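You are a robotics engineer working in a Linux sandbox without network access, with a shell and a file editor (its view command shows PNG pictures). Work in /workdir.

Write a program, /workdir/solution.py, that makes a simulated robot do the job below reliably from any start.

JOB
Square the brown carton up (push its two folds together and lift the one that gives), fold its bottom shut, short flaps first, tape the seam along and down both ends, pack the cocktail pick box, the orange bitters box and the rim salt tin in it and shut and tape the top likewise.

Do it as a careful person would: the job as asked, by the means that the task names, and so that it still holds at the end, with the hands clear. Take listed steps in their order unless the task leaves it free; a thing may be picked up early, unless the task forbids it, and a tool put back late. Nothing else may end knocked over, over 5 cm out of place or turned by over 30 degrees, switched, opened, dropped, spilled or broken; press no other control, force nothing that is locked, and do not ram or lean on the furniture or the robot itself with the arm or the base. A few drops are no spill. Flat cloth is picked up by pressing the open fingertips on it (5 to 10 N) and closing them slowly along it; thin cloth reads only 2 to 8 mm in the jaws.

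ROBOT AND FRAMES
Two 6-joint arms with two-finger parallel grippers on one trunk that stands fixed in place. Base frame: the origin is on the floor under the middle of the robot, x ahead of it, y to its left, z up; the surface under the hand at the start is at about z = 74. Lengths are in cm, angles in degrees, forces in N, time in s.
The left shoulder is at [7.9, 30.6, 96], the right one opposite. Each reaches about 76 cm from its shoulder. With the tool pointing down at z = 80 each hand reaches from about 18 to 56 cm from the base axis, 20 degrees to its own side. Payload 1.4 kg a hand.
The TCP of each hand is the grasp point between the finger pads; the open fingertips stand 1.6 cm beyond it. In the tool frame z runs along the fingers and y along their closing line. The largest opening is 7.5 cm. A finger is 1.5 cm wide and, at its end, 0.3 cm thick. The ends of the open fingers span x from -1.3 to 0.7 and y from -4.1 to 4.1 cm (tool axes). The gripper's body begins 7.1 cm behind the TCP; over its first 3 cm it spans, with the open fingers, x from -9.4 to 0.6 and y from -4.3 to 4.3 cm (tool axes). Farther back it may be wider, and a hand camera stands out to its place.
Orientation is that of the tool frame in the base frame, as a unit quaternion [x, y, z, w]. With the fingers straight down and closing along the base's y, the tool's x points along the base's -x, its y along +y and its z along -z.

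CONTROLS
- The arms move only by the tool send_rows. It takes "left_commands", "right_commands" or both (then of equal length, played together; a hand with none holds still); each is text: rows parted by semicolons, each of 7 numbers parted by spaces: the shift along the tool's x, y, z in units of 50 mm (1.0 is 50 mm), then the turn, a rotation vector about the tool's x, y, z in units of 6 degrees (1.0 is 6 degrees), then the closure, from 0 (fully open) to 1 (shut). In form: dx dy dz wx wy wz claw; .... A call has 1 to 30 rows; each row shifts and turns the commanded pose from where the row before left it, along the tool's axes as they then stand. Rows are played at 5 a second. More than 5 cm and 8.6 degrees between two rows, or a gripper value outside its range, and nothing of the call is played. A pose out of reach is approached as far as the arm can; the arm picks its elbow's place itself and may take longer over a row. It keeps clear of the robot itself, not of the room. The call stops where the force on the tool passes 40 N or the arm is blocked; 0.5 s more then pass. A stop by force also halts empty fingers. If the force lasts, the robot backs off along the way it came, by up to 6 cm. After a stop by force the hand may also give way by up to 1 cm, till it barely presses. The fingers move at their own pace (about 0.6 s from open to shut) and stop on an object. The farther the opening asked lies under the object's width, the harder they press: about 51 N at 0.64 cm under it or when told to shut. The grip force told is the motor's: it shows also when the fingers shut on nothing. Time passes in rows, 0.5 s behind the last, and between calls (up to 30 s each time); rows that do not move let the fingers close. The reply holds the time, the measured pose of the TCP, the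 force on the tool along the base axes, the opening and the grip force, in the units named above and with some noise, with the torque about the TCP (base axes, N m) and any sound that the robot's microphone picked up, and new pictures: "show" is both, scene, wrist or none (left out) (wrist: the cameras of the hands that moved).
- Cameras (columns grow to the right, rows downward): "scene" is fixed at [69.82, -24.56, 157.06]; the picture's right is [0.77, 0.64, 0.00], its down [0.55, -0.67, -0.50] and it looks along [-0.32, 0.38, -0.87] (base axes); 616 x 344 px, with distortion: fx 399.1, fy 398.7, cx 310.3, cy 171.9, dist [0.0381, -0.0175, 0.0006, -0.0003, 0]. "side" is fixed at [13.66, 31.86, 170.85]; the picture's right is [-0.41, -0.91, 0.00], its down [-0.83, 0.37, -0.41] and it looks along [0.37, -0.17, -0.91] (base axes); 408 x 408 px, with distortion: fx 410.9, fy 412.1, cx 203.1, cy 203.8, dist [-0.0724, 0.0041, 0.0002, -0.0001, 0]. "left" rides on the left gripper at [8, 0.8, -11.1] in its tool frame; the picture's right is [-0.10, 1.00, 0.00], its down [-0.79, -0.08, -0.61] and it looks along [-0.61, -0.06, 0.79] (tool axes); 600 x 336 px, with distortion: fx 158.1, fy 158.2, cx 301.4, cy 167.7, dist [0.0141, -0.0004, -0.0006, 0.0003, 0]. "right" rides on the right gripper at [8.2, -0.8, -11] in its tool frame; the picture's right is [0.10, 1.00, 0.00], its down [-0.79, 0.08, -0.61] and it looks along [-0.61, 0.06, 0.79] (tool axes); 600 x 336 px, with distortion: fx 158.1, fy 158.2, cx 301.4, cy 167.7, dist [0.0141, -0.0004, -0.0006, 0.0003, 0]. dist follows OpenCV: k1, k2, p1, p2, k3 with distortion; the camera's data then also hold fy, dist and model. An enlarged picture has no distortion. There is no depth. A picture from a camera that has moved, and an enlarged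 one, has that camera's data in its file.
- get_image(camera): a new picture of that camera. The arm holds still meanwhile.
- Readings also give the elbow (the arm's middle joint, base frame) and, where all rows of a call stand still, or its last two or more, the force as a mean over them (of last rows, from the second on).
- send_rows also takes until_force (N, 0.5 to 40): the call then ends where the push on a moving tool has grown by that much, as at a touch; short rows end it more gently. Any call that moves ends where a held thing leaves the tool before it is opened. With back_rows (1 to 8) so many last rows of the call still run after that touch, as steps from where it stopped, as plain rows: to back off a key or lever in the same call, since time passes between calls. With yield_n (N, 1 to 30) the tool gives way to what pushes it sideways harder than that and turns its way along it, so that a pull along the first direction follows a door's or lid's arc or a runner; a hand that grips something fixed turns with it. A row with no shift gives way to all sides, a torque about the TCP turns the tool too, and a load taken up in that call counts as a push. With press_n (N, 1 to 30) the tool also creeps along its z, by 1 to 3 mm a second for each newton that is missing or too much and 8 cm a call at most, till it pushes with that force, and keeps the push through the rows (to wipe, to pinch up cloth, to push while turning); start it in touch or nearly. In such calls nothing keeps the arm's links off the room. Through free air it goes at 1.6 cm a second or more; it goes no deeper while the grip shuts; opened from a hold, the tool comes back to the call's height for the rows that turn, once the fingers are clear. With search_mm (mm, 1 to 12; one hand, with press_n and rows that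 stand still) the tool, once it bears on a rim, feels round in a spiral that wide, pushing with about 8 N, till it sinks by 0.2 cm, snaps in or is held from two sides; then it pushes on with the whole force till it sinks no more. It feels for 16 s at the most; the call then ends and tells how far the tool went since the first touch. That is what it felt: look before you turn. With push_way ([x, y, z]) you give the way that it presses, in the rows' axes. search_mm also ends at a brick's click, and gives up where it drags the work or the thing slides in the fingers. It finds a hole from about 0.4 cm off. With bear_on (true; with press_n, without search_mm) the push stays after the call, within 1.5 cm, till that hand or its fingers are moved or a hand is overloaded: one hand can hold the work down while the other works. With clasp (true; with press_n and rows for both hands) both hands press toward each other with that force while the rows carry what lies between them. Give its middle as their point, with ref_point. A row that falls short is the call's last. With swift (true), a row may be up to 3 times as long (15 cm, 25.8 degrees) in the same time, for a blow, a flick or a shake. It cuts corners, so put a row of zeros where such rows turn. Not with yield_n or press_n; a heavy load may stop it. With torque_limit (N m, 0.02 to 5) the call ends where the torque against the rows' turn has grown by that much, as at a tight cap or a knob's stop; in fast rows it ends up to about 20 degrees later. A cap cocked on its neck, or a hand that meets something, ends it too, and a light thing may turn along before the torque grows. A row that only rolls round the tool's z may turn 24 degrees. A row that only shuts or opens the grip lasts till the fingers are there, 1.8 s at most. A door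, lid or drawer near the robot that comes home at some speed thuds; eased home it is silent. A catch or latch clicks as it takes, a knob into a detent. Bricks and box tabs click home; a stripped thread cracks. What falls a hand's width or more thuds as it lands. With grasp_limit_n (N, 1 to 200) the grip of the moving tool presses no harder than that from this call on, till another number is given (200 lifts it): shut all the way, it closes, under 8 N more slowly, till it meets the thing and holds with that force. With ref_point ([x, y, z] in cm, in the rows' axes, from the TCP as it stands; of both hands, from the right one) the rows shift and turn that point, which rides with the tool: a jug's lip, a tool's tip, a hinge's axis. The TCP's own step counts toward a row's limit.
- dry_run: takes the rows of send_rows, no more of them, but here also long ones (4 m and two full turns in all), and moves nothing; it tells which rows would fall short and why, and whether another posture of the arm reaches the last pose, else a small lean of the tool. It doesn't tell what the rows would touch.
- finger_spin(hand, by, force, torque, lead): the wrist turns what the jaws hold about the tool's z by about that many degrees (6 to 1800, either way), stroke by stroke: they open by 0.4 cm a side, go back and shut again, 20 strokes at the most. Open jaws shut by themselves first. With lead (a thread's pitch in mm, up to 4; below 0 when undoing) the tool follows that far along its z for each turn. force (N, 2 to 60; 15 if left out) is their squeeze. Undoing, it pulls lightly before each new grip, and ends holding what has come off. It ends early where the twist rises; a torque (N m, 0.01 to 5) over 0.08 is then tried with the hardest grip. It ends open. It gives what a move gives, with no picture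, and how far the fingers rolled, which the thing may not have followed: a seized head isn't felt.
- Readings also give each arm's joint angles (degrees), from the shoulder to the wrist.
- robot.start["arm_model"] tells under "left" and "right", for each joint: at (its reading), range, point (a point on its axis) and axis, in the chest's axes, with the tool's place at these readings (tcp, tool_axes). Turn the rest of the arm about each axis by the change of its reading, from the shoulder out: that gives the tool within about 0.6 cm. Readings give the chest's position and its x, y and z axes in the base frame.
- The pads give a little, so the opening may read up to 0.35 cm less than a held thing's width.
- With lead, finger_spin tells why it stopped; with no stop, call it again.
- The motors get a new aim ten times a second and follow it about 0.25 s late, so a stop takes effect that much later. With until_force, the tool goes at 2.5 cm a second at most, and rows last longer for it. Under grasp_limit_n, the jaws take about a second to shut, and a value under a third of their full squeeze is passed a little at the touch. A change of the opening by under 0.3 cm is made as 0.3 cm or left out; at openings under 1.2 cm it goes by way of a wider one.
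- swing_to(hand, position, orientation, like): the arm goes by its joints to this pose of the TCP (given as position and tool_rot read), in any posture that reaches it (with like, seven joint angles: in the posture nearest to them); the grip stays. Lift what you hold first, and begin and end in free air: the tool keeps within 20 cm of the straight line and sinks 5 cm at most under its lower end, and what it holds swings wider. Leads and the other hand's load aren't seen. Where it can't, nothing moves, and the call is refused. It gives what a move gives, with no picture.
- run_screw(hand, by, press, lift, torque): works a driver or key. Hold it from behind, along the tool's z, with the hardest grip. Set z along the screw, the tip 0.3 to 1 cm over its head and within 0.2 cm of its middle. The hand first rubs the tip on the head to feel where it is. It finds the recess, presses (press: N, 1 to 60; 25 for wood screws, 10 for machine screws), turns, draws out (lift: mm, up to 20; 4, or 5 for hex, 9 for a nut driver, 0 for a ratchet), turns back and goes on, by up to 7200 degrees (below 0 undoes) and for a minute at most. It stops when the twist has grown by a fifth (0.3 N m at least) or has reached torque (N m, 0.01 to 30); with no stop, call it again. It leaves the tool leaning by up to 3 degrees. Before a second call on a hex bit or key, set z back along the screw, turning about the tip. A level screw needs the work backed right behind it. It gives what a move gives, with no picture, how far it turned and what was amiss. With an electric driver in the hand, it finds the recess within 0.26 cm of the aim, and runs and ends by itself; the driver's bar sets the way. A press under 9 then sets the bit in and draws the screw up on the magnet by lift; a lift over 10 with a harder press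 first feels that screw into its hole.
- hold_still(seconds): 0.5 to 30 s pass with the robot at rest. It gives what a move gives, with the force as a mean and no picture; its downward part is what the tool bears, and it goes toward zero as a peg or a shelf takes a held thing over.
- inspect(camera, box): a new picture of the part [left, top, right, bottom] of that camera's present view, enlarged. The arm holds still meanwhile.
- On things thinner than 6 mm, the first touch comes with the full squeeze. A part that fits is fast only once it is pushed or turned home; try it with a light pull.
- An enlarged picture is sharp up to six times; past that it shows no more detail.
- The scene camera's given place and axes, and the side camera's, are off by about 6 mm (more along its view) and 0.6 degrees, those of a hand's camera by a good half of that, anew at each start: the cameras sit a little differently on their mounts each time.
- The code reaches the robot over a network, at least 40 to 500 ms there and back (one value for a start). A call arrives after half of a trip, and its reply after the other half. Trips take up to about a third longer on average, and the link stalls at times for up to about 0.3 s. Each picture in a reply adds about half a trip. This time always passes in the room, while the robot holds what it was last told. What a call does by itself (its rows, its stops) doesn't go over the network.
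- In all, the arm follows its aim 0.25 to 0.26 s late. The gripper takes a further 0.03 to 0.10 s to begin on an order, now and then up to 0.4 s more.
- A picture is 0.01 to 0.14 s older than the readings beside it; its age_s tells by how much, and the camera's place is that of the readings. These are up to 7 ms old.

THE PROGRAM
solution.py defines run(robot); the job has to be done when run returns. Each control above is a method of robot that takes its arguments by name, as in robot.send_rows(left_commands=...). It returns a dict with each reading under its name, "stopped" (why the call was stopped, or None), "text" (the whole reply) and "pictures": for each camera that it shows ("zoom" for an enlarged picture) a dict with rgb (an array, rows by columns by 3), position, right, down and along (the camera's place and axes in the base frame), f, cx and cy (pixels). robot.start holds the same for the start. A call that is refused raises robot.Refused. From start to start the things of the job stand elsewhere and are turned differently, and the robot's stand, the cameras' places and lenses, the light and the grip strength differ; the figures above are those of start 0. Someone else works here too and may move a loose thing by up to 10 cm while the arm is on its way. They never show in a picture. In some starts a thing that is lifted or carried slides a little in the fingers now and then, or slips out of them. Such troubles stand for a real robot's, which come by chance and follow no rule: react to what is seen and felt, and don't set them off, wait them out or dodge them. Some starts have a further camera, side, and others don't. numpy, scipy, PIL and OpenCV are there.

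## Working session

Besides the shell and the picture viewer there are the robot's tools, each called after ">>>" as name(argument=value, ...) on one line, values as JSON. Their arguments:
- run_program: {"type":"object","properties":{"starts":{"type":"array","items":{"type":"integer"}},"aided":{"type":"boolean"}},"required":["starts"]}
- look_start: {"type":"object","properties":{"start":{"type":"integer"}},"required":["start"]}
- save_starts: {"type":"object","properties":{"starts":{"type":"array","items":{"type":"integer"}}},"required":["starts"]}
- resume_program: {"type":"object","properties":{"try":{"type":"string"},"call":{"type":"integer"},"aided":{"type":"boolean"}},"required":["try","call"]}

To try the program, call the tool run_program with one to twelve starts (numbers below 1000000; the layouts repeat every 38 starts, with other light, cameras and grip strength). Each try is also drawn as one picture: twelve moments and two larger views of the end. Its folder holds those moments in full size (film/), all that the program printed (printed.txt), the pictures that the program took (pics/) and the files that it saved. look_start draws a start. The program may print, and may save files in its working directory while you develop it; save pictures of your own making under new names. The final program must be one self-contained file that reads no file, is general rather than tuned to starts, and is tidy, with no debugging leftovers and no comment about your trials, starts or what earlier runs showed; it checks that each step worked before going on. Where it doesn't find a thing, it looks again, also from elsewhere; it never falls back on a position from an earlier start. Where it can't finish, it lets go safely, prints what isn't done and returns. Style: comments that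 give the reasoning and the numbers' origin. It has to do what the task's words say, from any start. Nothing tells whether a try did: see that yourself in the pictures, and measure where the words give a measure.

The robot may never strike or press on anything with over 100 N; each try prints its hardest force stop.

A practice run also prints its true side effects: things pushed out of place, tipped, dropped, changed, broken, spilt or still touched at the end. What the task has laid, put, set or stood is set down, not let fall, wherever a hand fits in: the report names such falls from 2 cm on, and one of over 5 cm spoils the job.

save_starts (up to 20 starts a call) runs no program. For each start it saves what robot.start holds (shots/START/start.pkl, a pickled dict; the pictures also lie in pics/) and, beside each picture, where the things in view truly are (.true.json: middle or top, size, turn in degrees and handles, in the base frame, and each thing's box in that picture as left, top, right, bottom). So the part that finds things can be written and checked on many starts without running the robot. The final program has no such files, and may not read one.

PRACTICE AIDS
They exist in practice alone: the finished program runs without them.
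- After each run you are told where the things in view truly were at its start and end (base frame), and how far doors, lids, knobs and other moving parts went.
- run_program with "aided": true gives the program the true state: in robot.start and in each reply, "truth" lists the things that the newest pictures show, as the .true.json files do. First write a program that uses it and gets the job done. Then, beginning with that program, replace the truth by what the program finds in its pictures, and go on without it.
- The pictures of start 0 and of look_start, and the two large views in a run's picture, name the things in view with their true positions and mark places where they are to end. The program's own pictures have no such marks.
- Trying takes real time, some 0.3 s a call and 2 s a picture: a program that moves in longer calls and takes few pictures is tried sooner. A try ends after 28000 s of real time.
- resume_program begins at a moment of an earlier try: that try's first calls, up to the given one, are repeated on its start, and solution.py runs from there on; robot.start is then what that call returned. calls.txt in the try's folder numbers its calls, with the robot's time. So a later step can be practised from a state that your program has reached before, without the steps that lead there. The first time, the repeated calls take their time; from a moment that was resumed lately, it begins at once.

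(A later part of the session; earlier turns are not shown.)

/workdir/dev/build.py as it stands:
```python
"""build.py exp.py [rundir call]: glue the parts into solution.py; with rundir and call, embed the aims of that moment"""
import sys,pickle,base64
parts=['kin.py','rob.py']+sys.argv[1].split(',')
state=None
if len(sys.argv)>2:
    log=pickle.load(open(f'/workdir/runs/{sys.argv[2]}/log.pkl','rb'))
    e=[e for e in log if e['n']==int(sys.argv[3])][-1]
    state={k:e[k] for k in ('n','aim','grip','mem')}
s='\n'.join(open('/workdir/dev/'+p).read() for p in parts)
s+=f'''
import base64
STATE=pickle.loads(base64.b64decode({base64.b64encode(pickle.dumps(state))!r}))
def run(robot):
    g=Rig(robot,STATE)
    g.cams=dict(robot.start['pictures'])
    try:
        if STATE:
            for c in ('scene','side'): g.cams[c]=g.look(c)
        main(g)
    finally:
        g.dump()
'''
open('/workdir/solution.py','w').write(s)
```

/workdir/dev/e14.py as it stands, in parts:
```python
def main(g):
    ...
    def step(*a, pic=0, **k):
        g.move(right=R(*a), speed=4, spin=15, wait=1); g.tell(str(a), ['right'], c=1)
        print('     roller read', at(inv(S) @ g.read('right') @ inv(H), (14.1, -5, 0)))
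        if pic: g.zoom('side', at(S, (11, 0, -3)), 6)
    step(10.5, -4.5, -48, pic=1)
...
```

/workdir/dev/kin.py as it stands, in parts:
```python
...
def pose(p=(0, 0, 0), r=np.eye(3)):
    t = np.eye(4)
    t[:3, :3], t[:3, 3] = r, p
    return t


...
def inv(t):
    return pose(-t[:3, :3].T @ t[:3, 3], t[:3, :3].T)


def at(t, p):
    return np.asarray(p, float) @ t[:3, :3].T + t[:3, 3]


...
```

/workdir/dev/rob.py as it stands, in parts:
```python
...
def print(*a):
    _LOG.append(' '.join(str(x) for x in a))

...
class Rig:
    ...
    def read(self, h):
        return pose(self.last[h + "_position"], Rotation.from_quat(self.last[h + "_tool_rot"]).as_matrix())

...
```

View /workdir/runs/032_start21/film.png

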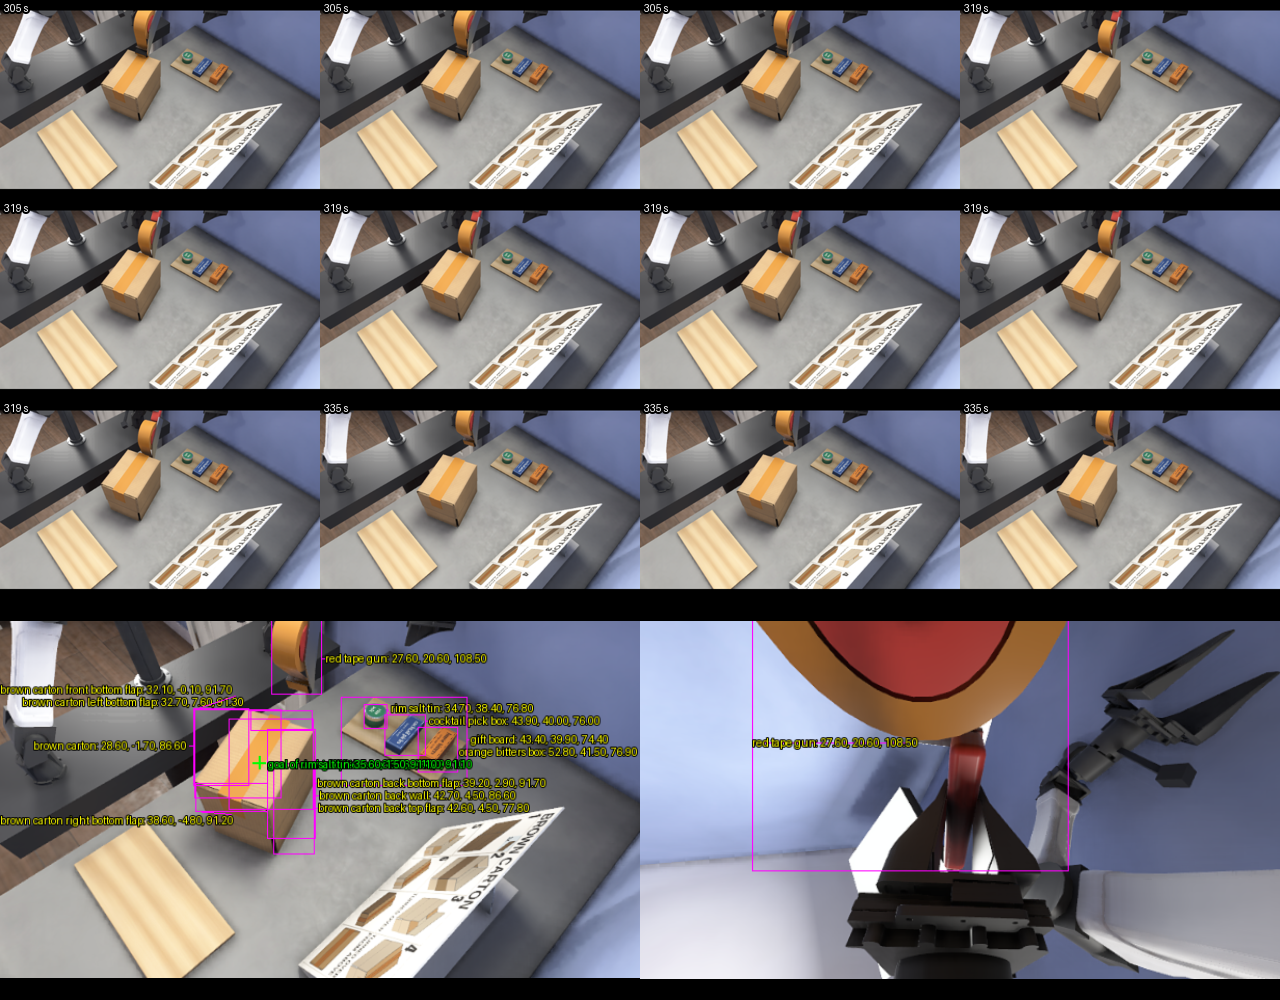

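View /workdir/start0/pics/000_scene.png

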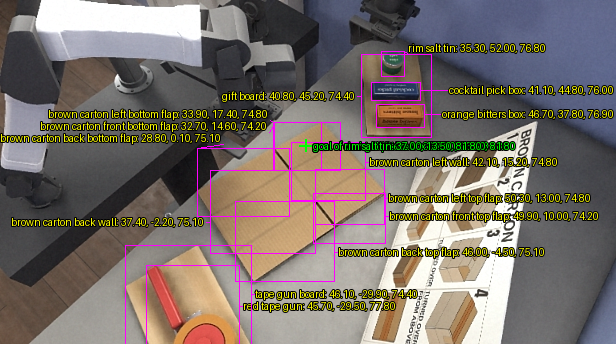

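```bash
cd /workdir; python3 -c "
import json,glob
T={}
for f in sorted(glob.glob('shots/21/pics/*.true.json')):
    j=json.load(open(f))
    print({k:v for k,v in j.items() if k!='things'})
    for t in j['things']: T[t['name']]=t
for t in T.values(): print(t)
"; python3 -c "
import pickle
l=pickle.load(open('/workdir/runs/032_start21/log.pkl','rb'))
for t in l[-1]['r']['truth']: print(t)
print(l[-1]['r']['text'])"
```

```text
{'time_s': 0.0}
{'time_s': 0.0}
{'time_s': 0.0}
{'time_s': 0.0}
{'name': 'brown carton', 'centre': [34.8, 12.3, 74.2], 'size': [21.0, 10.1, 0.4], 'yaw': -90.0, 'tilt': 0, 'foot_top_z': [74.0, 74.3]}
{'name': 'cocktail pick box', 'centre': [43.9, 40.0, 76.0], 'size': [12.0, 4.5, 2.2], 'yaw': -80.0, 'tilt': 0, 'foot_top_z': [74.9, 77.1], 'box': [121, 186, 168, 213]}
{'name': 'brown carton inside', 'top': [30.3, 12.3, 81.8], 'size': [19.8, 13.8], 'yaw': -90.0}
{'name': 'orange bitters box', 'centre': [52.8, 41.5, 76.9], 'size': [11.0, 4.0, 4.0], 'yaw': -80.0, 'tilt': 0, 'foot_top_z': [74.9, 78.9], 'box': [117, 156, 160, 183]}
{'name': 'rim salt tin', 'centre': [34.7, 38.4, 76.8], 'size': [5.5, 5.5, 3.8], 'yaw': -80.0, 'tilt': 0, 'foot_top_z': [74.9, 78.7], 'box': [139, 218, 161, 242]}
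{'name': 'brown carton back bottom flap', 'centre': [25.9, -2.7, 75.1], 'handles': [[22.9, -6.1, 75.1]], 'moves': 'turns', 'axis': [0.0, -1.0, 0.0], 'pivot': [29.7, -2.7, 75.1], 'now': 0.0, 'shut_open': [90.0, 0.0], 'box': [268, 237, 349, 271]}
{'name': 'brown carton back wall', 'centre': [34.8, -2.7, 75.1], 'moves': 'turns', 'axis': [-1.0, 0.0, 0.0], 'pivot': [34.8, -13.2, 74.9], 'now': 178.0, 'shut_open': [90.0, 0.0], 'box': [262, 205, 345, 243]}
{'name': 'brown carton front bottom flap', 'centre': [25.9, 12.3, 74.2], 'handles': [[22.9, 15.7, 74.2]], 'moves': 'turns', 'axis': [0.0, 1.0, 0.0], 'pivot': [29.7, 12.3, 74.2], 'now': 0.0, 'shut_open': [90.0, 0.0], 'box': [212, 243, 292, 276]}
{'name': 'brown carton left bottom flap', 'centre': [26.3, 15.3, 74.8], 'handles': [[23.3, 12.9, 74.9]], 'moves': 'turns', 'axis': [0.0, -1.0, 0.03], 'pivot': [30.1, 15.3, 74.8], 'now': 0.0, 'shut_open': [90.0, 0.0], 'box': [212, 242, 270, 274]}
{'name': 'brown carton left wall', 'centre': [34.8, 15.3, 74.8], 'moves': 'turns', 'axis': [-1.0, 0.0, 0.0], 'pivot': [34.8, 7.8, 74.9], 'now': 2.0, 'shut_open': [90.0, 0.0], 'box': [208, 208, 267, 246]}
{'name': 'brown carton back top flap', 'centre': [43.7, -2.7, 75.1], 'handles': [[46.7, -2.7, 75.1]], 'moves': 'turns', 'axis': [0.0, 1.0, 0.0], 'pivot': [39.9, -2.7, 75.1], 'now': 0.0, 'shut_open': [90.0, 0.0], 'box': [260, 180, 302, 207]}
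{'name': 'brown carton front top flap', 'centre': [43.7, 12.3, 74.2], 'handles': [[46.7, 12.3, 74.2]], 'moves': 'turns', 'axis': [0.0, -1.0, 0.0], 'pivot': [39.9, 12.3, 74.2], 'now': 0.0, 'shut_open': [90.0, 0.0], 'box': [207, 184, 263, 207]}
{'name': 'brown carton left top flap', 'centre': [43.3, 15.3, 74.8], 'handles': [[46.3, 15.3, 74.8]], 'moves': 'turns', 'axis': [0.0, 1.0, -0.03], 'pivot': [39.5, 15.3, 74.8], 'now': 0.0, 'shut_open': [90.0, 0.0], 'box': [207, 184, 262, 212]}
{'name': 'red tape gun', 'centre': [37.3, -28.9, 77.8], 'size': [30.7, 12.5, 5.8], 'yaw': 0.0, 'tilt': 0, 'foot_top_z': [74.9, 80.7], 'handles': [[28.0, -30.6, 77.8]], 'box': [368, 148, 413, 259]}
{'name': 'tape gun board', 'centre': [37.8, -29.2, 74.4], 'size': [16.0, 34.0, 0.9], 'yaw': -90.0, 'tilt': 0, 'foot_top_z': [74.0, 74.9], 'box': [360, 152, 413, 269]}
{'name': 'gift board', 'centre': [43.4, 39.9, 74.4], 'size': [16.0, 28.0, 0.9], 'yaw': -80.0, 'tilt': 0, 'foot_top_z': [74.0, 74.9], 'box': [110, 154, 185, 258]}
{'name': 'brown carton', 'centre': [28.6, -1.7, 86.6], 'size': [21.0, 10.1, 0.4], 'yaw': -65.0, 'tilt': 90, 'foot_top_z': [81.6, 91.7]}
{'name': 'cocktail pick box', 'centre': [43.9, 40.0, 76.0], 'size': [12.0, 4.5, 2.2], 'yaw': -80.0, 'tilt': 0, 'foot_top_z': [74.9, 77.1]}
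{'name': 'brown carton inside', 'top': [35.6, 1.5, 91.1], 'size': [19.8, 13.8], 'yaw': -65.0}
{'name': 'orange bitters box', 'centre': [52.8, 41.5, 76.9], 'size': [11.0, 4.0, 4.0], 'yaw': -80.0, 'tilt': 0, 'foot_top_z': [74.9, 78.9]}
{'name': 'rim salt tin', 'centre': [34.7, 38.4, 76.8], 'size': [5.5, 5.5, 3.8], 'yaw': -80.0, 'tilt': 0, 'foot_top_z': [74.9, 78.7]}
{'name': 'red tape gun', 'centre': [27.6, 20.6, 108.5], 'size': [30.7, 12.5, 5.8], 'yaw': -66.0, 'tilt': 90, 'foot_top_z': [91.9, 125.1], 'handles': [[25.4, 25.4, 116.4]]}
{'name': 'gift board', 'centre': [43.4, 39.9, 74.4], 'size': [16.0, 28.0, 0.9], 'yaw': -80.0, 'tilt': 0, 'foot_top_z': [74.0, 74.9]}
{'name': 'brown carton left bottom flap', 'centre': [32.7, 7.6, 91.3], 'handles': [[36.1, 5.8, 91.3]], 'moves': 'turns', 'axis': [0.91, 0.41, 0.0], 'pivot': [31.1, 11.1, 91.3], 'now': 90.1, 'shut_open': [90.0, 0.0]}
{'name': 'brown carton left wall', 'centre': [31.1, 11.1, 86.6], 'moves': 'turns', 'axis': [0.0, 0.0, 1.0], 'pivot': [38.0, 13.9, 86.6], 'now': 88.8, 'shut_open': [90.0, 0.0]}
{'name': 'brown carton front bottom flap', 'centre': [32.1, -0.1, 91.7], 'handles': [[33.3, 4.2, 91.7]], 'moves': 'turns', 'axis': [-0.42, 0.91, 0.0], 'pivot': [28.6, -1.7, 91.7], 'now': 90.3, 'shut_open': [90.0, 0.0]}
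{'name': 'brown carton back bottom flap', 'centre': [39.2, 2.9, 91.7], 'handles': [[38.0, -1.5, 91.7]], 'moves': 'turns', 'axis': [0.42, -0.91, 0.0], 'pivot': [42.7, 4.5, 91.7], 'now': 90.3, 'shut_open': [90.0, 0.0]}
{'name': 'brown carton back wall', 'centre': [42.7, 4.5, 86.6], 'moves': 'turns', 'axis': [0.0, 0.0, 1.0], 'pivot': [47.0, -5.1, 86.6], 'now': 91.2, 'shut_open': [90.0, 0.0]}
{'name': 'brown carton left top flap', 'centre': [31.1, 11.1, 78.2], 'handles': [[31.1, 11.1, 75.2]], 'moves': 'turns', 'axis': [-0.91, -0.41, 0.0], 'pivot': [31.1, 11.1, 82.0], 'now': -0.0, 'shut_open': [90.0, 0.0]}
{'name': 'brown carton right bottom flap', 'centre': [38.6, -4.8, 91.2], 'handles': [[35.2, -3.1, 91.1]], 'moves': 'turns', 'axis': [-0.91, -0.41, 0.0], 'pivot': [40.2, -8.3, 91.3], 'now': 92.0, 'shut_open': [90.0, 0.0]}
{'name': 'brown carton front top flap', 'centre': [28.7, -1.7, 77.8], 'handles': [[28.8, -1.7, 74.8]], 'moves': 'turns', 'axis': [0.42, -0.91, 0.0], 'pivot': [28.6, -1.7, 81.6], 'now': 1.3, 'shut_open': [90.0, 0.0]}
{'name': 'brown carton back top flap', 'centre': [42.6, 4.5, 77.8], 'handles': [[42.6, 4.5, 74.8]], 'moves': 'turns', 'axis': [-0.42, 0.91, 0.0], 'pivot': [42.7, 4.5, 81.6], 'now': 0.4, 'shut_open': [90.0, 0.0]}
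7.81 times; it has an f, cx and cy of its own
```

```bash
cd /workdir; ls view pics | head -60; ls runs/003_start21/pics runs/004_start21/pics runs/005_start4/pics | grep png | head -60
```

```text
pics:

view:
p.png
scenes0.png
scenes12.png
scenes24.png
z21.png
z4.png
000_left.png
000_right.png
000_scene.png
000_side.png
001_zoom.png
002_zoom.png
003_zoom.png
004_zoom.png
000_left.png
000_right.png
000_scene.png
000_side.png
005_right.png
006_left.png
008_right.png
009_zoom.png
011_right.png
012_zoom.png
015_right.png
016_zoom.png
018_right.png
019_zoom.png
022_right.png
023_zoom.png
027_zoom.png
034_zoom.png
040_zoom.png
000_left.png
000_right.png
000_scene.png
000_side.png
032_scene.png
```

View /workdir/view/z21.png

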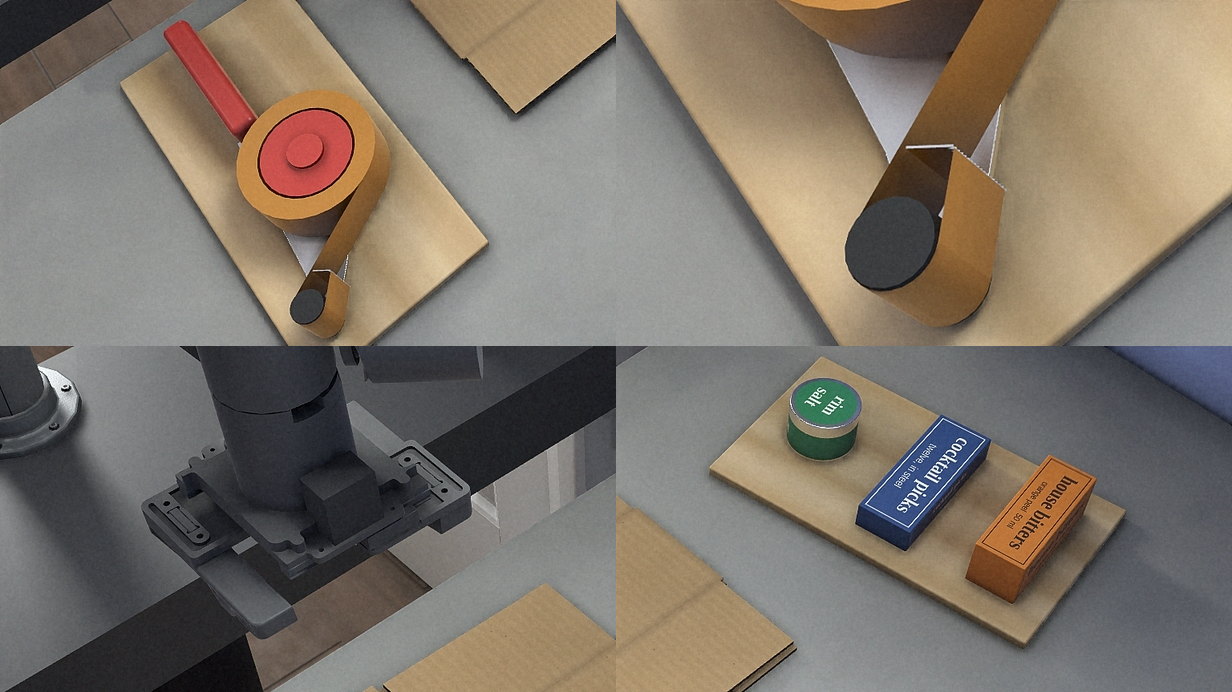

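View /workdir/view/scenes0.png

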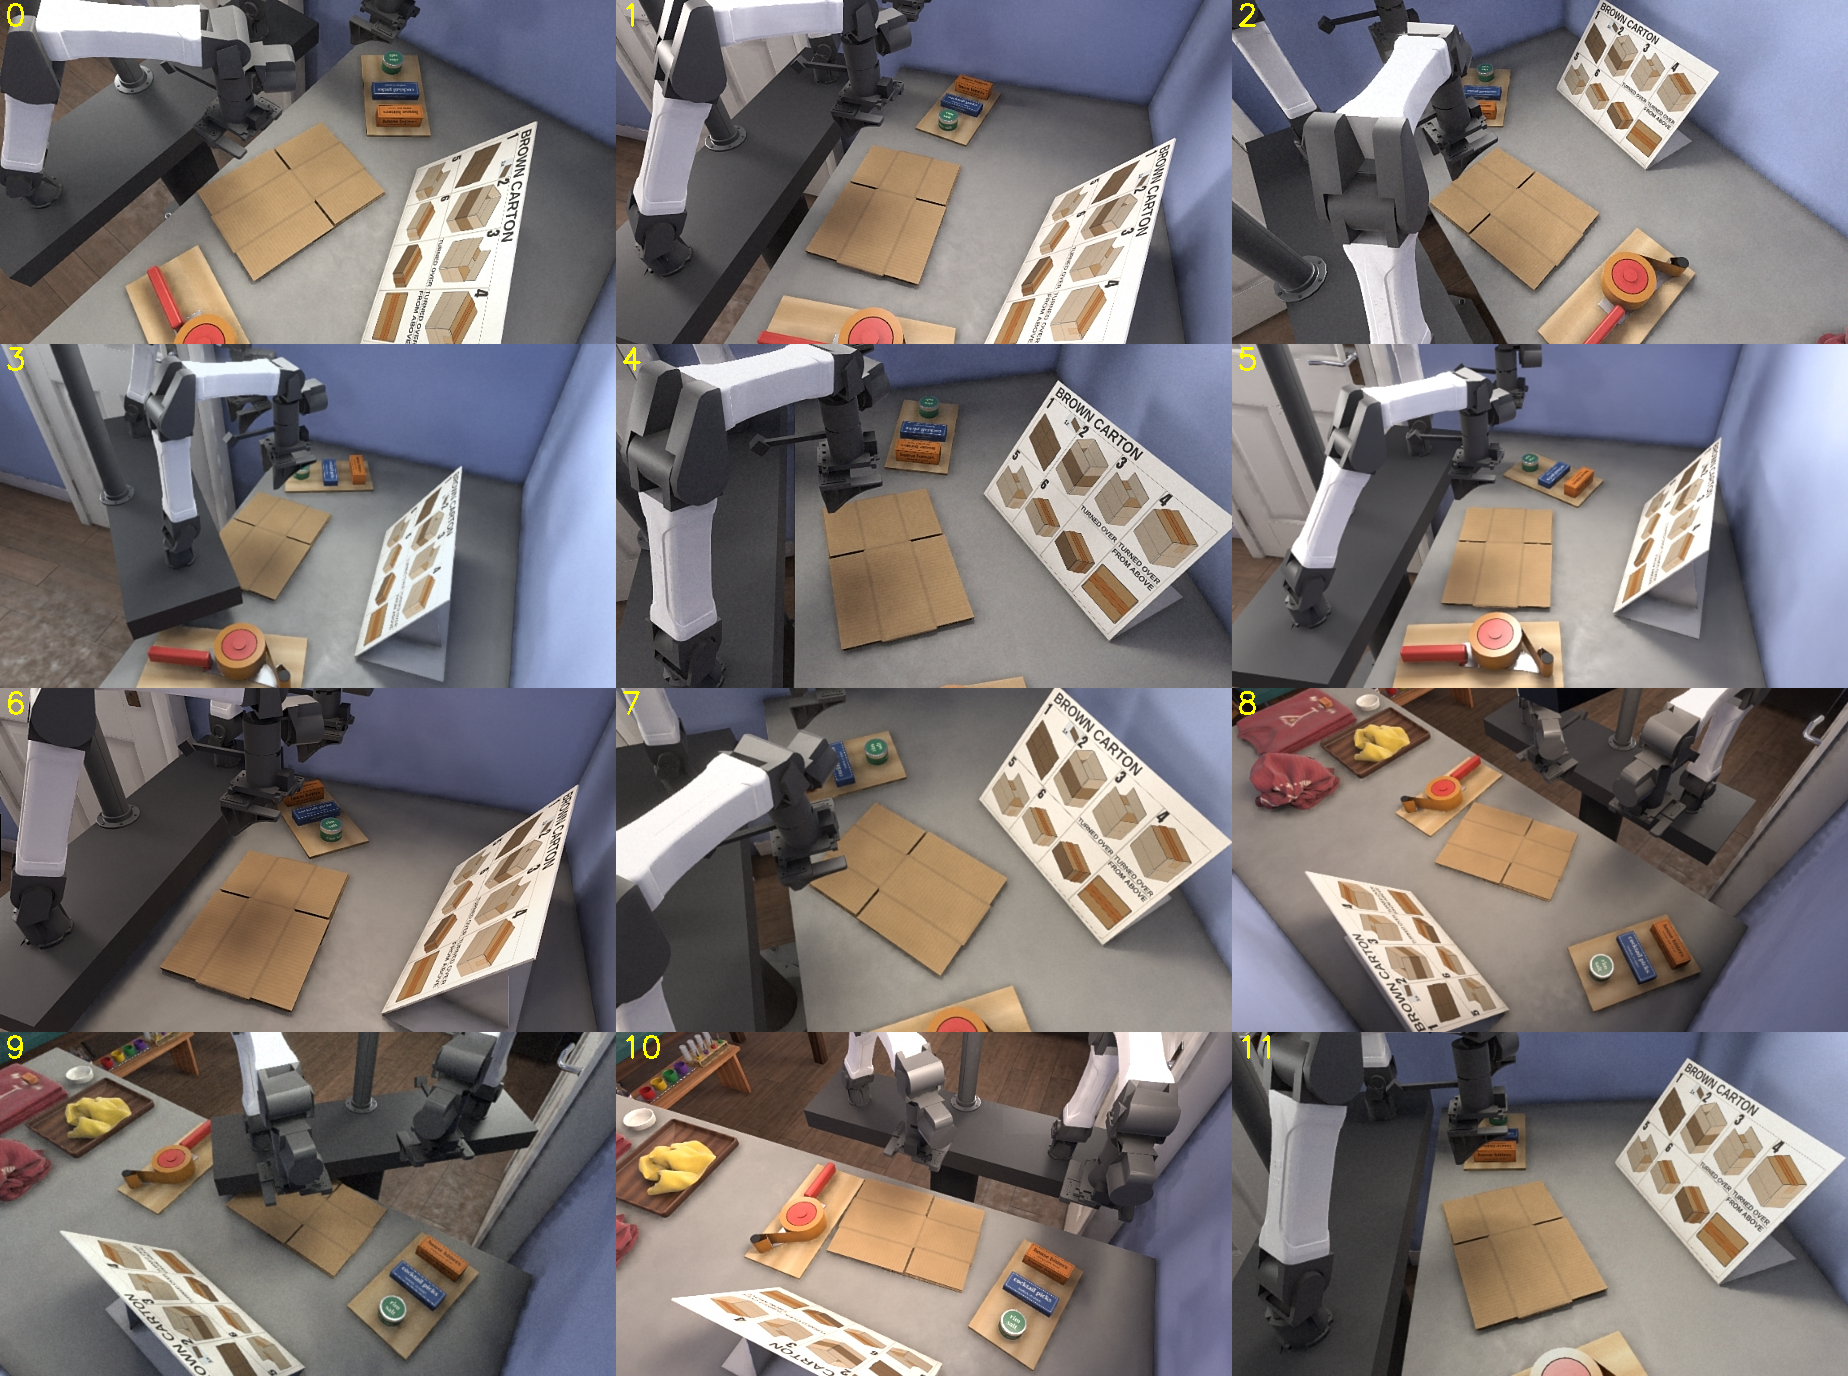

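```bash
cd /workdir/dev; cp e14h.txt e15.py; sed -i "s/at(S, (11, 0, -3)), 6)/at(S, (14, 0, -1)), 11); g.zoom('scene', at(S, (14, 0, -1)), 11)/" e15.py; cat >> e15.py <<'E'
    step(10.3, 1.3, 15, 0, -4)
    step(20, 1.3, 20, pic=1)
    step(20, 1.3, 45)
    step(20, 1.3, 65, pic=1)
    step(24, 8, 50, pic=1)
E
python3 build.py e15.py 030_start21 188
```

```text
(no output)
```

>>> resume_program(try="030_start21", call=188, aided=true)

```text
start 21: the program ran to its end; ended at 327 s after 13 calls; force stops 0; side effects: tape gun is still touched; picture: runs/033_start21/film.png
truly, at the start (base frame, cm): brown carton middle [34.8, 12.3, 74.2], turned -90.0 degrees; cocktail pick box middle [43.9, 40.0, 76.0], turned -80.0 degrees; brown carton inside top [30.3, 12.3, 81.8], turned -90.0 degrees; orange bitters box middle [52.8, 41.5, 76.9], turned -80.0 degrees; rim salt tin middle [34.7, 38.4, 76.8], turned -80.0 degrees; brown carton back bottom flap middle [25.9, -2.7, 75.1], turned to 0.0 degrees (shut 90.0, open 0.0); brown carton back wall middle [34.8, -2.7, 75.1], turned to 178.0 degrees (shut 90.0, open 0.0); brown carton front bottom flap middle [25.9, 12.3, 74.2], turned to 0.0 degrees (shut 90.0, open 0.0); brown carton left bottom flap middle [26.3, 15.3, 74.8], turned to 0.0 degrees (shut 90.0, open 0.0); brown carton left wall middle [34.8, 15.3, 74.8], turned to 2.0 degrees (shut 90.0, open 0.0); brown carton back top flap middle [43.7, -2.7, 75.1], turned to 0.0 degrees (shut 90.0, open 0.0); brown carton front top flap middle [43.7, 12.3, 74.2], turned to 0.0 degrees (shut 90.0, open 0.0); brown carton left top flap middle [43.3, 15.3, 74.8], turned to 0.0 degrees (shut 90.0, open 0.0); red tape gun middle [37.3, -28.9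, 77.8], turned 0.0 degrees; tape gun board middle [37.8, -29.2, 74.4], turned -90.0 degrees; gift board middle [43.4, 39.9, 74.4], turned -80.0 degrees
truly, at the end (base frame, cm): brown carton middle [28.0, -0.6, 86.6], turned -65.0 degrees; cocktail pick box middle [43.9, 40.0, 76.0], turned -80.0 degrees; brown carton inside top [34.9, 2.7, 91.1], turned -65.0 degrees; orange bitters box middle [52.8, 41.5, 76.9], turned -80.0 degrees; rim salt tin middle [34.7, 38.4, 76.8], turned -80.0 degrees; red tape gun middle [30.3, 14.7, 105.6], turned 116.0 degrees; brown carton left bottom flap middle [32.0, 8.8, 91.3], turned to 90.5 degrees (shut 90.0, open 0.0); brown carton back bottom flap middle [38.5, 4.1, 91.7], turned to 90.3 degrees (shut 90.0, open 0.0); brown carton front bottom flap middle [31.4, 1.1, 91.7], turned to 90.3 degrees (shut 90.0, open 0.0); brown carton left wall middle [30.4, 12.2, 86.6], turned to 88.8 degrees (shut 90.0, open 0.0); brown carton right bottom flap middle [38.0, -3.6, 91.2], turned to 91.4 degrees (shut 90.0, open 0.0); gift board middle [43.4, 39.9, 74.4], turned -80.0 degrees; brown carton back wall middle [42.0, 5.7, 86.6], turned to 91.2 degrees (shut 90.0, open 0.0); brown carton right wall middle [39.5, -7.1, 86.6], turned to 88.8 degrees (shut 90.0, open 0.0); brown carton left top flap middle [30.4, 12.2, 78.2], turned to -0.0 degrees (shut 90.0, open 0.0); brown carton back top flap middle [41.9, 5.7, 77.8], turned to 1.5 degrees (shut 90.0, open 0.0)
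truly, parts that move: brown carton back bottom flap turns from 90 (shut) to 0 (open) degrees: 0 at the start, 0 to 90.4 on the way, 90.3 at the end; brown carton back wall turns from 90 (shut) to 0 (open) degrees: 178 at the start, 91.2 to 178 on the way, 91.2 at the end; brown carton front bottom flap turns from 90 (shut) to 0 (open) degrees: 0 at the start, 0 to 90.3 on the way, 90.3 at the end; brown carton left bottom flap turns from 90 (shut) to 0 (open) degrees: 0 at the start, 0 to 90.6 on the way, 90.5 at the end; brown carton left wall turns from 90 (shut) to 0 (open) degrees: 2 at the start, 2 to 88.8 on the way, 88.8 at the end; brown carton back top flap turns from 90 (shut) to 0 (open) degrees: 0 at the start, 0 to 2.3 on the way, 1.5 at the end; brown carton front top flap turns from 90 (shut) to 0 (open) degrees: 0 at the start, -0.2 to 1.5 on the way, -0.2 at the end; brown carton left top flap turns from 90 (shut) to 0 (open) degrees: 0 at the start, 0 to 0 on the way, -0 at the end
```

```bash
cd /workdir/dev; ./F zoom 3
```

```text
/workdir/runs/033_start21
  ! 191 {'heard': 'rip, rip, snap'}
191 (10.3, 1.3, 15, 0, -4) |r d 0.5 0.9 -0.9 r4 F 1 3 -3 w2.2 |C 27.8 -0.6 86.6 y -65.0 t 90 W 88.8 b 91 92 90 90 t 0 - - 1
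     roller read [ 9.18  0.6  -0.78]
192 (20, 1.3, 20) |r d 0.1 0.5 -1.5 r6 F -0 -3 -5 w2.2 |C 27.8 -0.6 86.6 y -65.0 t 90 W 88.8 b 91 92 90 90 t 0 - - 1
     roller read [20.2   0.09  1.36]
195 (20, 1.3, 45) |r d 0.2 0.7 -2.0 r7 F -0 1 -3 w2.2 |C 27.8 -0.6 86.6 y -65.0 t 90 W 88.8 b 91 92 90 90 t 0 - - 1
     roller read [20.61 -0.17  1.48]
196 (20, 1.3, 65) |r d 0.4 0.8 0.8 r3 F -1 0 3 w2.2 |C 27.6 0.4 87.3 y -65.0 t 90 W 88.8 b 90 92 90 90 t 0 - 0 2
     roller read [21.22 -0.39  6.89]
199 (24, 8, 50) |r d 0.3 1.0 -2.2 r7 F 0 -1 -5 w2.2 |C 28.0 -0.6 86.6 y -65.0 t 90 W 88.8 b 90 91 90 90 t 0 - - 2
     roller read [24.88 -0.06  8.15]
6
```

View /workdir/view/p.png

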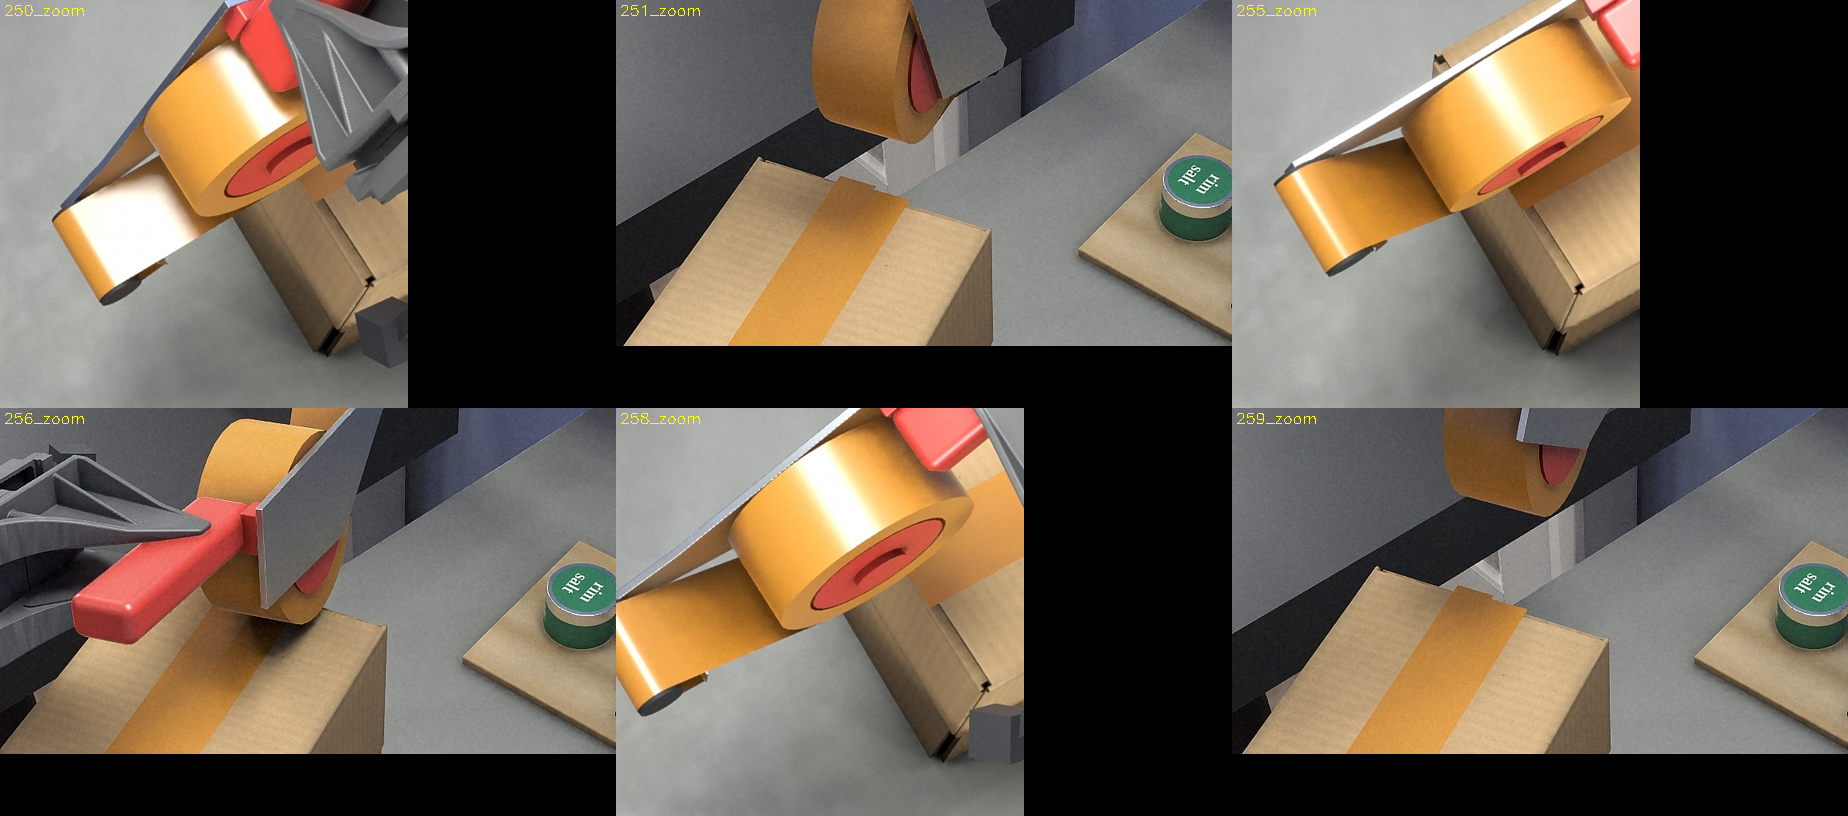

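```bash
cd /workdir/dev; for r in 027 028 030 031; do ./L ${r}_start21 | cut -c1-170; done; cat > chk.py <<'E'
import pickle,sys
exec(open('kin.py').read())
np.set_printoptions(precision=1,suppress=True)
for run in sys.argv[1:]:
  for e in pickle.load(open(f'/workdir/runs/{run}_start21/log.pkl','rb')):
    r=e['r']
    if 'right_position' not in r or r['right_width']>3 or r['right_width']<1.5: continue
    T={t['name']:t for t in r.get('truth',[])}
    if 'red tape gun' not in T: continue
    H=pose(r['right_position'],Rotation.from_quat(r['right_tool_rot']).as_matrix())
    t=T['red tape gun']
    print(run,e['n'],at(inv(H),t['centre']),at(inv(H),t['handles'][0]),r['right_width'],r['right_gripper_force'],r.get('heard',''))
E
python3 chk.py 026 027 028 030 033
```

```text
/workdir/runs/027_start21
156 (-13, -4.5, 15) |r d -0.3 -0.2 -2.2 r5 F 1 0 -3 w2.2 |C 27.2 1.4 86.6 y -67.0 t 90 W 88.6 b 90 92 90 89 t 0 - 1 0
     gun err [0.32 0.18 0.37] roller read [-12.9    0.15  -4.43]
  ! 158 {'heard': 'rip'}
158 (-12, -4.5, 15, 3) |r d 0.5 -1.4 -2.2 r7 F 2 -4 -5 w2.2 |C 27.2 1.4 86.6 y -67.0 t 90 W 88.6 b 90 92 90 89 t 0 - 1 0
     gun err [-0.31  0.03  0.37] roller read [-12.46  -0.08  -4.52]
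  ! 160 {'heard': 'rip'}
160 (-12, -2, 15, 3) |r d 0.4 -1.4 -2.3 r7 F 2 -3 -6 w2.2 |C 27.2 1.4 86.6 y -67.0 t 90 W 88.6 b 90 92 90 89 t 0 - 1 0
     gun err [-0.27  0.12  0.27] roller read [-12.47   0.07  -2.13]
161 (-12, 0, 15, 3) |r d 0.0 -0.4 -1.9 r4 F 1 0 -4 w2.2 |C 27.2 1.4 86.6 y -67.0 t 90 W 88.8 b 90 92 90 89 t 0 - 1 0
     gun err [1.56 0.1  0.77] roller read [-10.04   0.28   0.94]
163 (-11, 1.4, 15, 1, -1) |r d -0.1 -0.2 -2.1 r4 F 1 -1 -5 w2.2 |C 27.2 1.4 86.6 y -67.0 t 90 W 88.8 b 90 92 90 89 t 0 - 1 0
     gun err [ 0.83  0.2  -0.03] roller read [-10.29   0.54   1.2 ]
  ! 164 {'heard': 'rip'}
164 (-8, 1.3, 15, 0, -4) |r d -0.1 -0.1 -0.4 r2 F -2 -1 -2 w2.2 |C 27.2 1.4 86.6 y -67.0 t 90 W 88.8 b 90 92 90 90 t 0 - 2 0
     gun err [ 0.1   0.44 -0.23] roller read [-8.42  0.79  0.49]
166 (-6, 4, 15, 0, 0) |r d -0.1 -0.3 -2.1 r5 F 2 1 -4 w2.2 |C 27.2 1.4 86.6 y -67.0 t 90 W 88.8 b 90 92 90 90 t 0 - 2 0
     gun err [0.26 0.17 0.47] roller read [-6.13  0.02  4.17]
/workdir/runs/028_start21
168 (-5, 1.3, 10, 0, -4) |r d -0.1 -0.0 -0.2 r1 F -0 -1 -2 w2.2 |C 27.2 1.4 86.6 y -67.0 t 90 W 88.8 b 90 92 90 90 t 0 - 2 0
     roller read [-5.41  0.65  0.6 ]
169  |l d 0.1 -0.2 0.1 r1 F -1 1 -1 w6.0 |r d -0.1 -0.0 -0.2 r1 F -1 -2 -3 w2.2 |C 27.2 1.4 86.6 y -67.0 t 90 W 88.8 b 90 92 90 90 t 0 - 2 0
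  ! 170 {'heard': 'rip'}
170  |l d -0.0 -0.3 0.1 r1 F -4 -0 -1 w6.0 |r d -0.1 -0.0 -0.2 r1 F -1 -1 -2 w2.2 |C 27.2 1.4 86.6 y -67.0 t 90 W 88.8 b 90 92 90 90 t 0 - - 0
  ! 172 {'heard': 'rip'}
172 (0, 1.3, -10, 0, -4) |r d -0.1 -0.2 0.0 r1 F -2 -3 -3 w2.2 |C 27.2 1.4 86.6 y -67.0 t 90 W 88.8 b 90 92 90 90 t 0 - - 0
     roller read [-0.35  0.51  1.03]
  ! 174 {'heard': 'rip, rip, rip'}
174 (5, 1.3, -30, 0, -4) |r d 0.2 -0.2 0.3 r1 F 0 -0 -0 w2.2 |C 27.2 1.4 86.6 y -67.0 t 90 W 88.8 b 90 92 90 90 t 0 - - 0
     roller read [4.91 0.01 1.51]
  ! 175 {'right hand out of reach': 'row 12 (row 12: the arm would meet the other arm; short by 0.7 cm and 1.0 degrees)', 'heard': 'rip'}
175 (9.5, 1.3, -55, 0, -4) |r d 0.6 -1.4 -0.1 r6 F 1 -4 1 w2.2 |C 27.2 1.4 86.6 y -67.0 t 90 W 88.8 b 90 92 90 90 t 0 - 1 0
     roller read [7.05 0.13 1.74]
/workdir/runs/030_start21
  ! 176 {'stopped': 'stopped in row 6 (left hand): the arm was blocked (forearm on something outside); the commanded pose is now the measured one', 'heard': '
  ! 177 {'heard': 'rip, rip'}
177 (5, 1.5, -30, 0, -4) |r d -0.1 -0.4 0.1 r1 F -0 -3 -2 w2.2 |C 27.2 1.4 86.6 y -67.0 t 90 W 88.8 b 90 92 90 90 t 0 - 2 -
     roller read [5.12 0.5  1.49]
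  ! 178 {'heard': 'rip, rip'}
178 (9.5, 1.5, -55, 0, -4) |r d -0.1 -0.5 0.3 r3 F 0 1 3 w2.2 |C 27.2 1.4 86.6 y -67.0 t 90 W 88.8 b 90 92 90 90 t 0 - 2 0
     roller read [9.19 0.41 1.98]
zoom refused -1176 is not a number from 0 to 600
  ! 180 {'right hand out of reach': 'row 2 (row 2: the arm would meet the other arm; short by 0.6 cm and 1.0 degrees)'}
180 (11.5, 1.3, -55, 0, -2) |r d 0.5 -1.7 -0.2 r7 F -1 -6 0 w2.2 |C 27.2 1.4 86.6 y -67.0 t 90 W 88.8 b 90 92 90 90 t 0 - 2 0
     roller read [9.53 0.36 1.95]
  ! 181 {'right hand out of reach': 'row 1 (row 1: the arm would meet the other arm; short by 0.7 cm and 2.0 degrees)'}
181 (13.5, 0.5, -55) |r d 0.3 -1.2 -0.4 r6 F -1 -4 -0 w2.2 |C 27.2 1.4 86.6 y -67.0 t 90 W 88.8 b 90 92 90 90 t 0 - 2 0
     roller read [9.54 0.35 1.98]
zoom refused -1175 is not a number from 0 to 600
  ! 183 {'right hand out of reach': 'row 1 (row 1: the arm would meet the other arm; short by 0.7 cm and 1.0 degrees)'}
183 (13.5, -4.5, -55) |r d 0.4 -1.4 -0.6 r7 F -0 -5 -1 w2.2 |C 27.2 1.4 86.6 y -67.0 t 90 W 88.8 b 90 92 90 90 t 0 - 2 0
     roller read [9.54 0.35 1.98]
zoom refused -1175 is not a number from 0 to 600
  ! 185 {'right hand out of reach': 'row 1 (row 1: the arm would meet the other arm; short by 0.8 cm and 1.0 degrees)'}
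185 (12.5, -4.5, -55) |r d 0.4 -1.3 -0.1 r6 F -0 -4 0 w2.2 |C 27.2 1.4 86.6 y -67.0 t 90 W 88.8 b 90 92 90 90 t 0 - 2 0
     roller read [9.54 0.35 1.98]
zoom refused -1175 is not a number from 0 to 600
  ! 187 {'right hand out of reach': 'row 1 (row 1: the arm would meet the other arm; short by 0.6 cm and 1.0 degrees)'}
187 (11.5, -4.5, -55) |r d -0.1 0.3 -0.1 r4 F 0 2 1 w2.2 |C 27.2 1.4 86.6 y -67.0 t 90 W 88.8 b 90 92 90 90 t 0 - 2 0
     roller read [9.55 0.36 1.97]
zoom refused -1176 is not a number from 0 to 600
/workdir/runs/031_start21
191 (9.5, 1.5, -35, 0, -4) |r d 0.1 0.5 -0.1 r3 F 0 3 2 w2.2 |C 27.2 1.4 86.6 y -67.0 t 90 W 88.8 b 90 92 90 90 t 0 - 1 -
     roller read [ 9.42 -0.39  1.71]
192 (11.5, 1.3, -35, 0, -2) |r d 0.0 0.7 -0.7 r2 F -0 -4 -6 w2.2 |C 27.2 1.4 86.6 y -67.0 t 90 W 88.8 b 90 92 90 90 t 0 - 1 -
     roller read [12.33 -0.44  1.03]
193 (14, 0.5, -35) |r d -0.1 0.8 -0.8 r3 F 0 -5 -4 w2.2 |C 27.2 1.4 86.6 y -67.0 t 90 W 88.8 b 90 92 90 90 t 0 - 1 0
     roller read [14.81 -0.45  0.45]
196 (14, -4.5, -35) |r d -0.1 0.6 -0.7 r3 F -1 -0 -3 w2.2 |C 27.2 1.4 86.6 y -67.0 t 90 W 88.8 b 90 92 90 90 t 0 - 1 0
     roller read [14.54 -0.32 -4.32]
199 (12.5, -4.5, -40) |r d -0.1 0.5 -0.7 r2 F -0 -0 -2 w2.2 |C 27.2 1.4 86.6 y -67.0 t 90 W 88.8 b 90 92 90 90 t 0 - 1 0
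     roller read [12.9  -0.43 -4.34]
202 (11.5, -4.5, -45) |r d -0.3 0.7 -0.9 r3 F 1 -5 -4 w2.2 |C 27.2 1.4 86.6 y -67.0 t 90 W 88.8 b 90 92 90 90 t 0 - 1 0
     roller read [12.09 -0.45 -4.52]
026 145 [-7.7  1.5  1.6] [ 1.5  0.  -0.1] 2.18 56.0 
026 146 [-7.8  1.6  1.6] [ 1.4  0.2 -0.1] 2.18 55.4 
026 150 [ 6.6 -1.4  0.3] [-2.8  0.1  0.4] 2.18 56.2 
026 151 [ 6.5 -1.4  0.5] [-2.9  0.   0.5] 2.18 55.8 
027 152 [ 6.5 -1.4  0.5] [-2.9  0.   0.5] 2.18 56.5 
027 155 [ 6.3 -1.2 -0.1] [-3.2  0.4 -0.1] 2.18 56.0 
027 156 [ 6.2 -1.3 -0.1] [-3.2  0.3 -0.1] 2.18 56.0 
027 158 [ 6.2 -1.6 -0.1] [-3.2  0.  -0.2] 2.18 56.3 rip
027 160 [ 6.2 -1.5 -0. ] [-3.1  0.  -0.2] 2.18 56.1 rip
027 161 [ 6.2 -1.2 -0.1] [-3.1  0.2 -0.1] 2.18 56.2 
027 163 [ 6.3 -1.2 -0. ] [-3.1  0.3 -0.2] 2.18 55.9 
027 164 [ 6.1 -1.2 -0.1] [-3.2  0.3 -0.2] 2.18 55.8 rip
027 166 [ 6.3 -1.2 -0.1] [-3.1  0.3 -0.2] 2.18 56.0 
028 165 [ 6.1 -1.2 -0.1] [-3.2  0.3 -0.2] 2.18 56.5 
028 168 [ 6.2 -1.2 -0.1] [-3.2  0.2 -0.2] 2.18 56.0 
028 169 [ 6.2 -1.2 -0.1] [-3.2  0.2 -0.2] 2.18 56.1 
028 170 [ 6.2 -1.2 -0.1] [-3.2  0.2 -0.2] 2.18 55.8 rip
028 172 [ 6.3 -1.3 -0.2] [-3.1  0.2 -0.2] 2.18 55.6 rip
028 174 [ 6.5 -1.2 -0.1] [-2.9  0.2 -0.2] 2.18 56.2 rip, rip, rip
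028 175 [ 6.5 -1.3 -0.1] [-2.9  0.2 -0.1] 2.18 55.9 rip
030 173 [ 6.3 -1.3 -0.1] [-3.1  0.2 -0.2] 2.18 56.5 
030 176 [ 6.3 -1.3 -0.1] [-3.1  0.2 -0.2] 2.18 56.0 rip
030 177 [ 6.5 -1.3 -0.1] [-2.9  0.2 -0.1] 2.18 56.1 rip, rip
030 178 [ 6.6 -1.1 -0.2] [-2.8  0.3 -0.1] 2.18 55.8 rip, rip
030 180 [ 6.6 -1.1 -0.1] [-2.8  0.3 -0.2] 2.18 55.9 
030 181 [ 6.6 -1.1 -0.1] [-2.8  0.4 -0.1] 2.18 56.5 
030 183 [ 6.6 -1.1 -0.1] [-2.8  0.4 -0.1] 2.18 56.5 
030 185 [ 6.6 -1.1 -0.1] [-2.8  0.4 -0.1] 2.18 56.0 
030 187 [ 6.6 -1.1 -0.1] [-2.8  0.4 -0.1] 2.18 55.9 
033 188 [ 6.6 -1.1 -0.1] [-2.8  0.4 -0.1] 2.18 56.5 
033 191 [ 6.5 -0.9 -0.3] [-2.9  0.5 -0.2] 2.18 56.1 rip, rip, snap
033 192 [ 6.5 -1.2 -0.2] [-2.8  0.3 -0.1] 2.18 56.0 
033 195 [ 6.6 -1.1 -0.3] [-2.8  0.4 -0.2] 2.18 56.0 
033 196 [ 6.6 -0.8 -0.3] [-2.8  0.6 -0.2] 2.18 55.4 
033 199 [ 6.6 -1.3 -0.3] [-2.8  0.2 -0.1] 2.18 55.9 
```

```bash
cd /workdir/dev; cp e14h.txt e15.py; sed -i "s/g.zoom('side', at(S, (11, 0, -3)), 6)/g.zoom('side', at(S, (14, 0, 2)), 11); g.zoom('scene', at(S, (14, 0, 2)), 11)/" e15.py; cat >> e15.py <<'E'
    step(9.5, 4, -30)
    step(18, 6, 10, pic=1)
    step(18, 7, 45)
    step(18, 8, 65, pic=1)
    step(18, 10, 85)
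    step(18, 12, 100, pic=1)
    step(24, 14, 50, pic=1)
E
python3 build.py e15.py 030_start21 188
```

```text
(no output)
```

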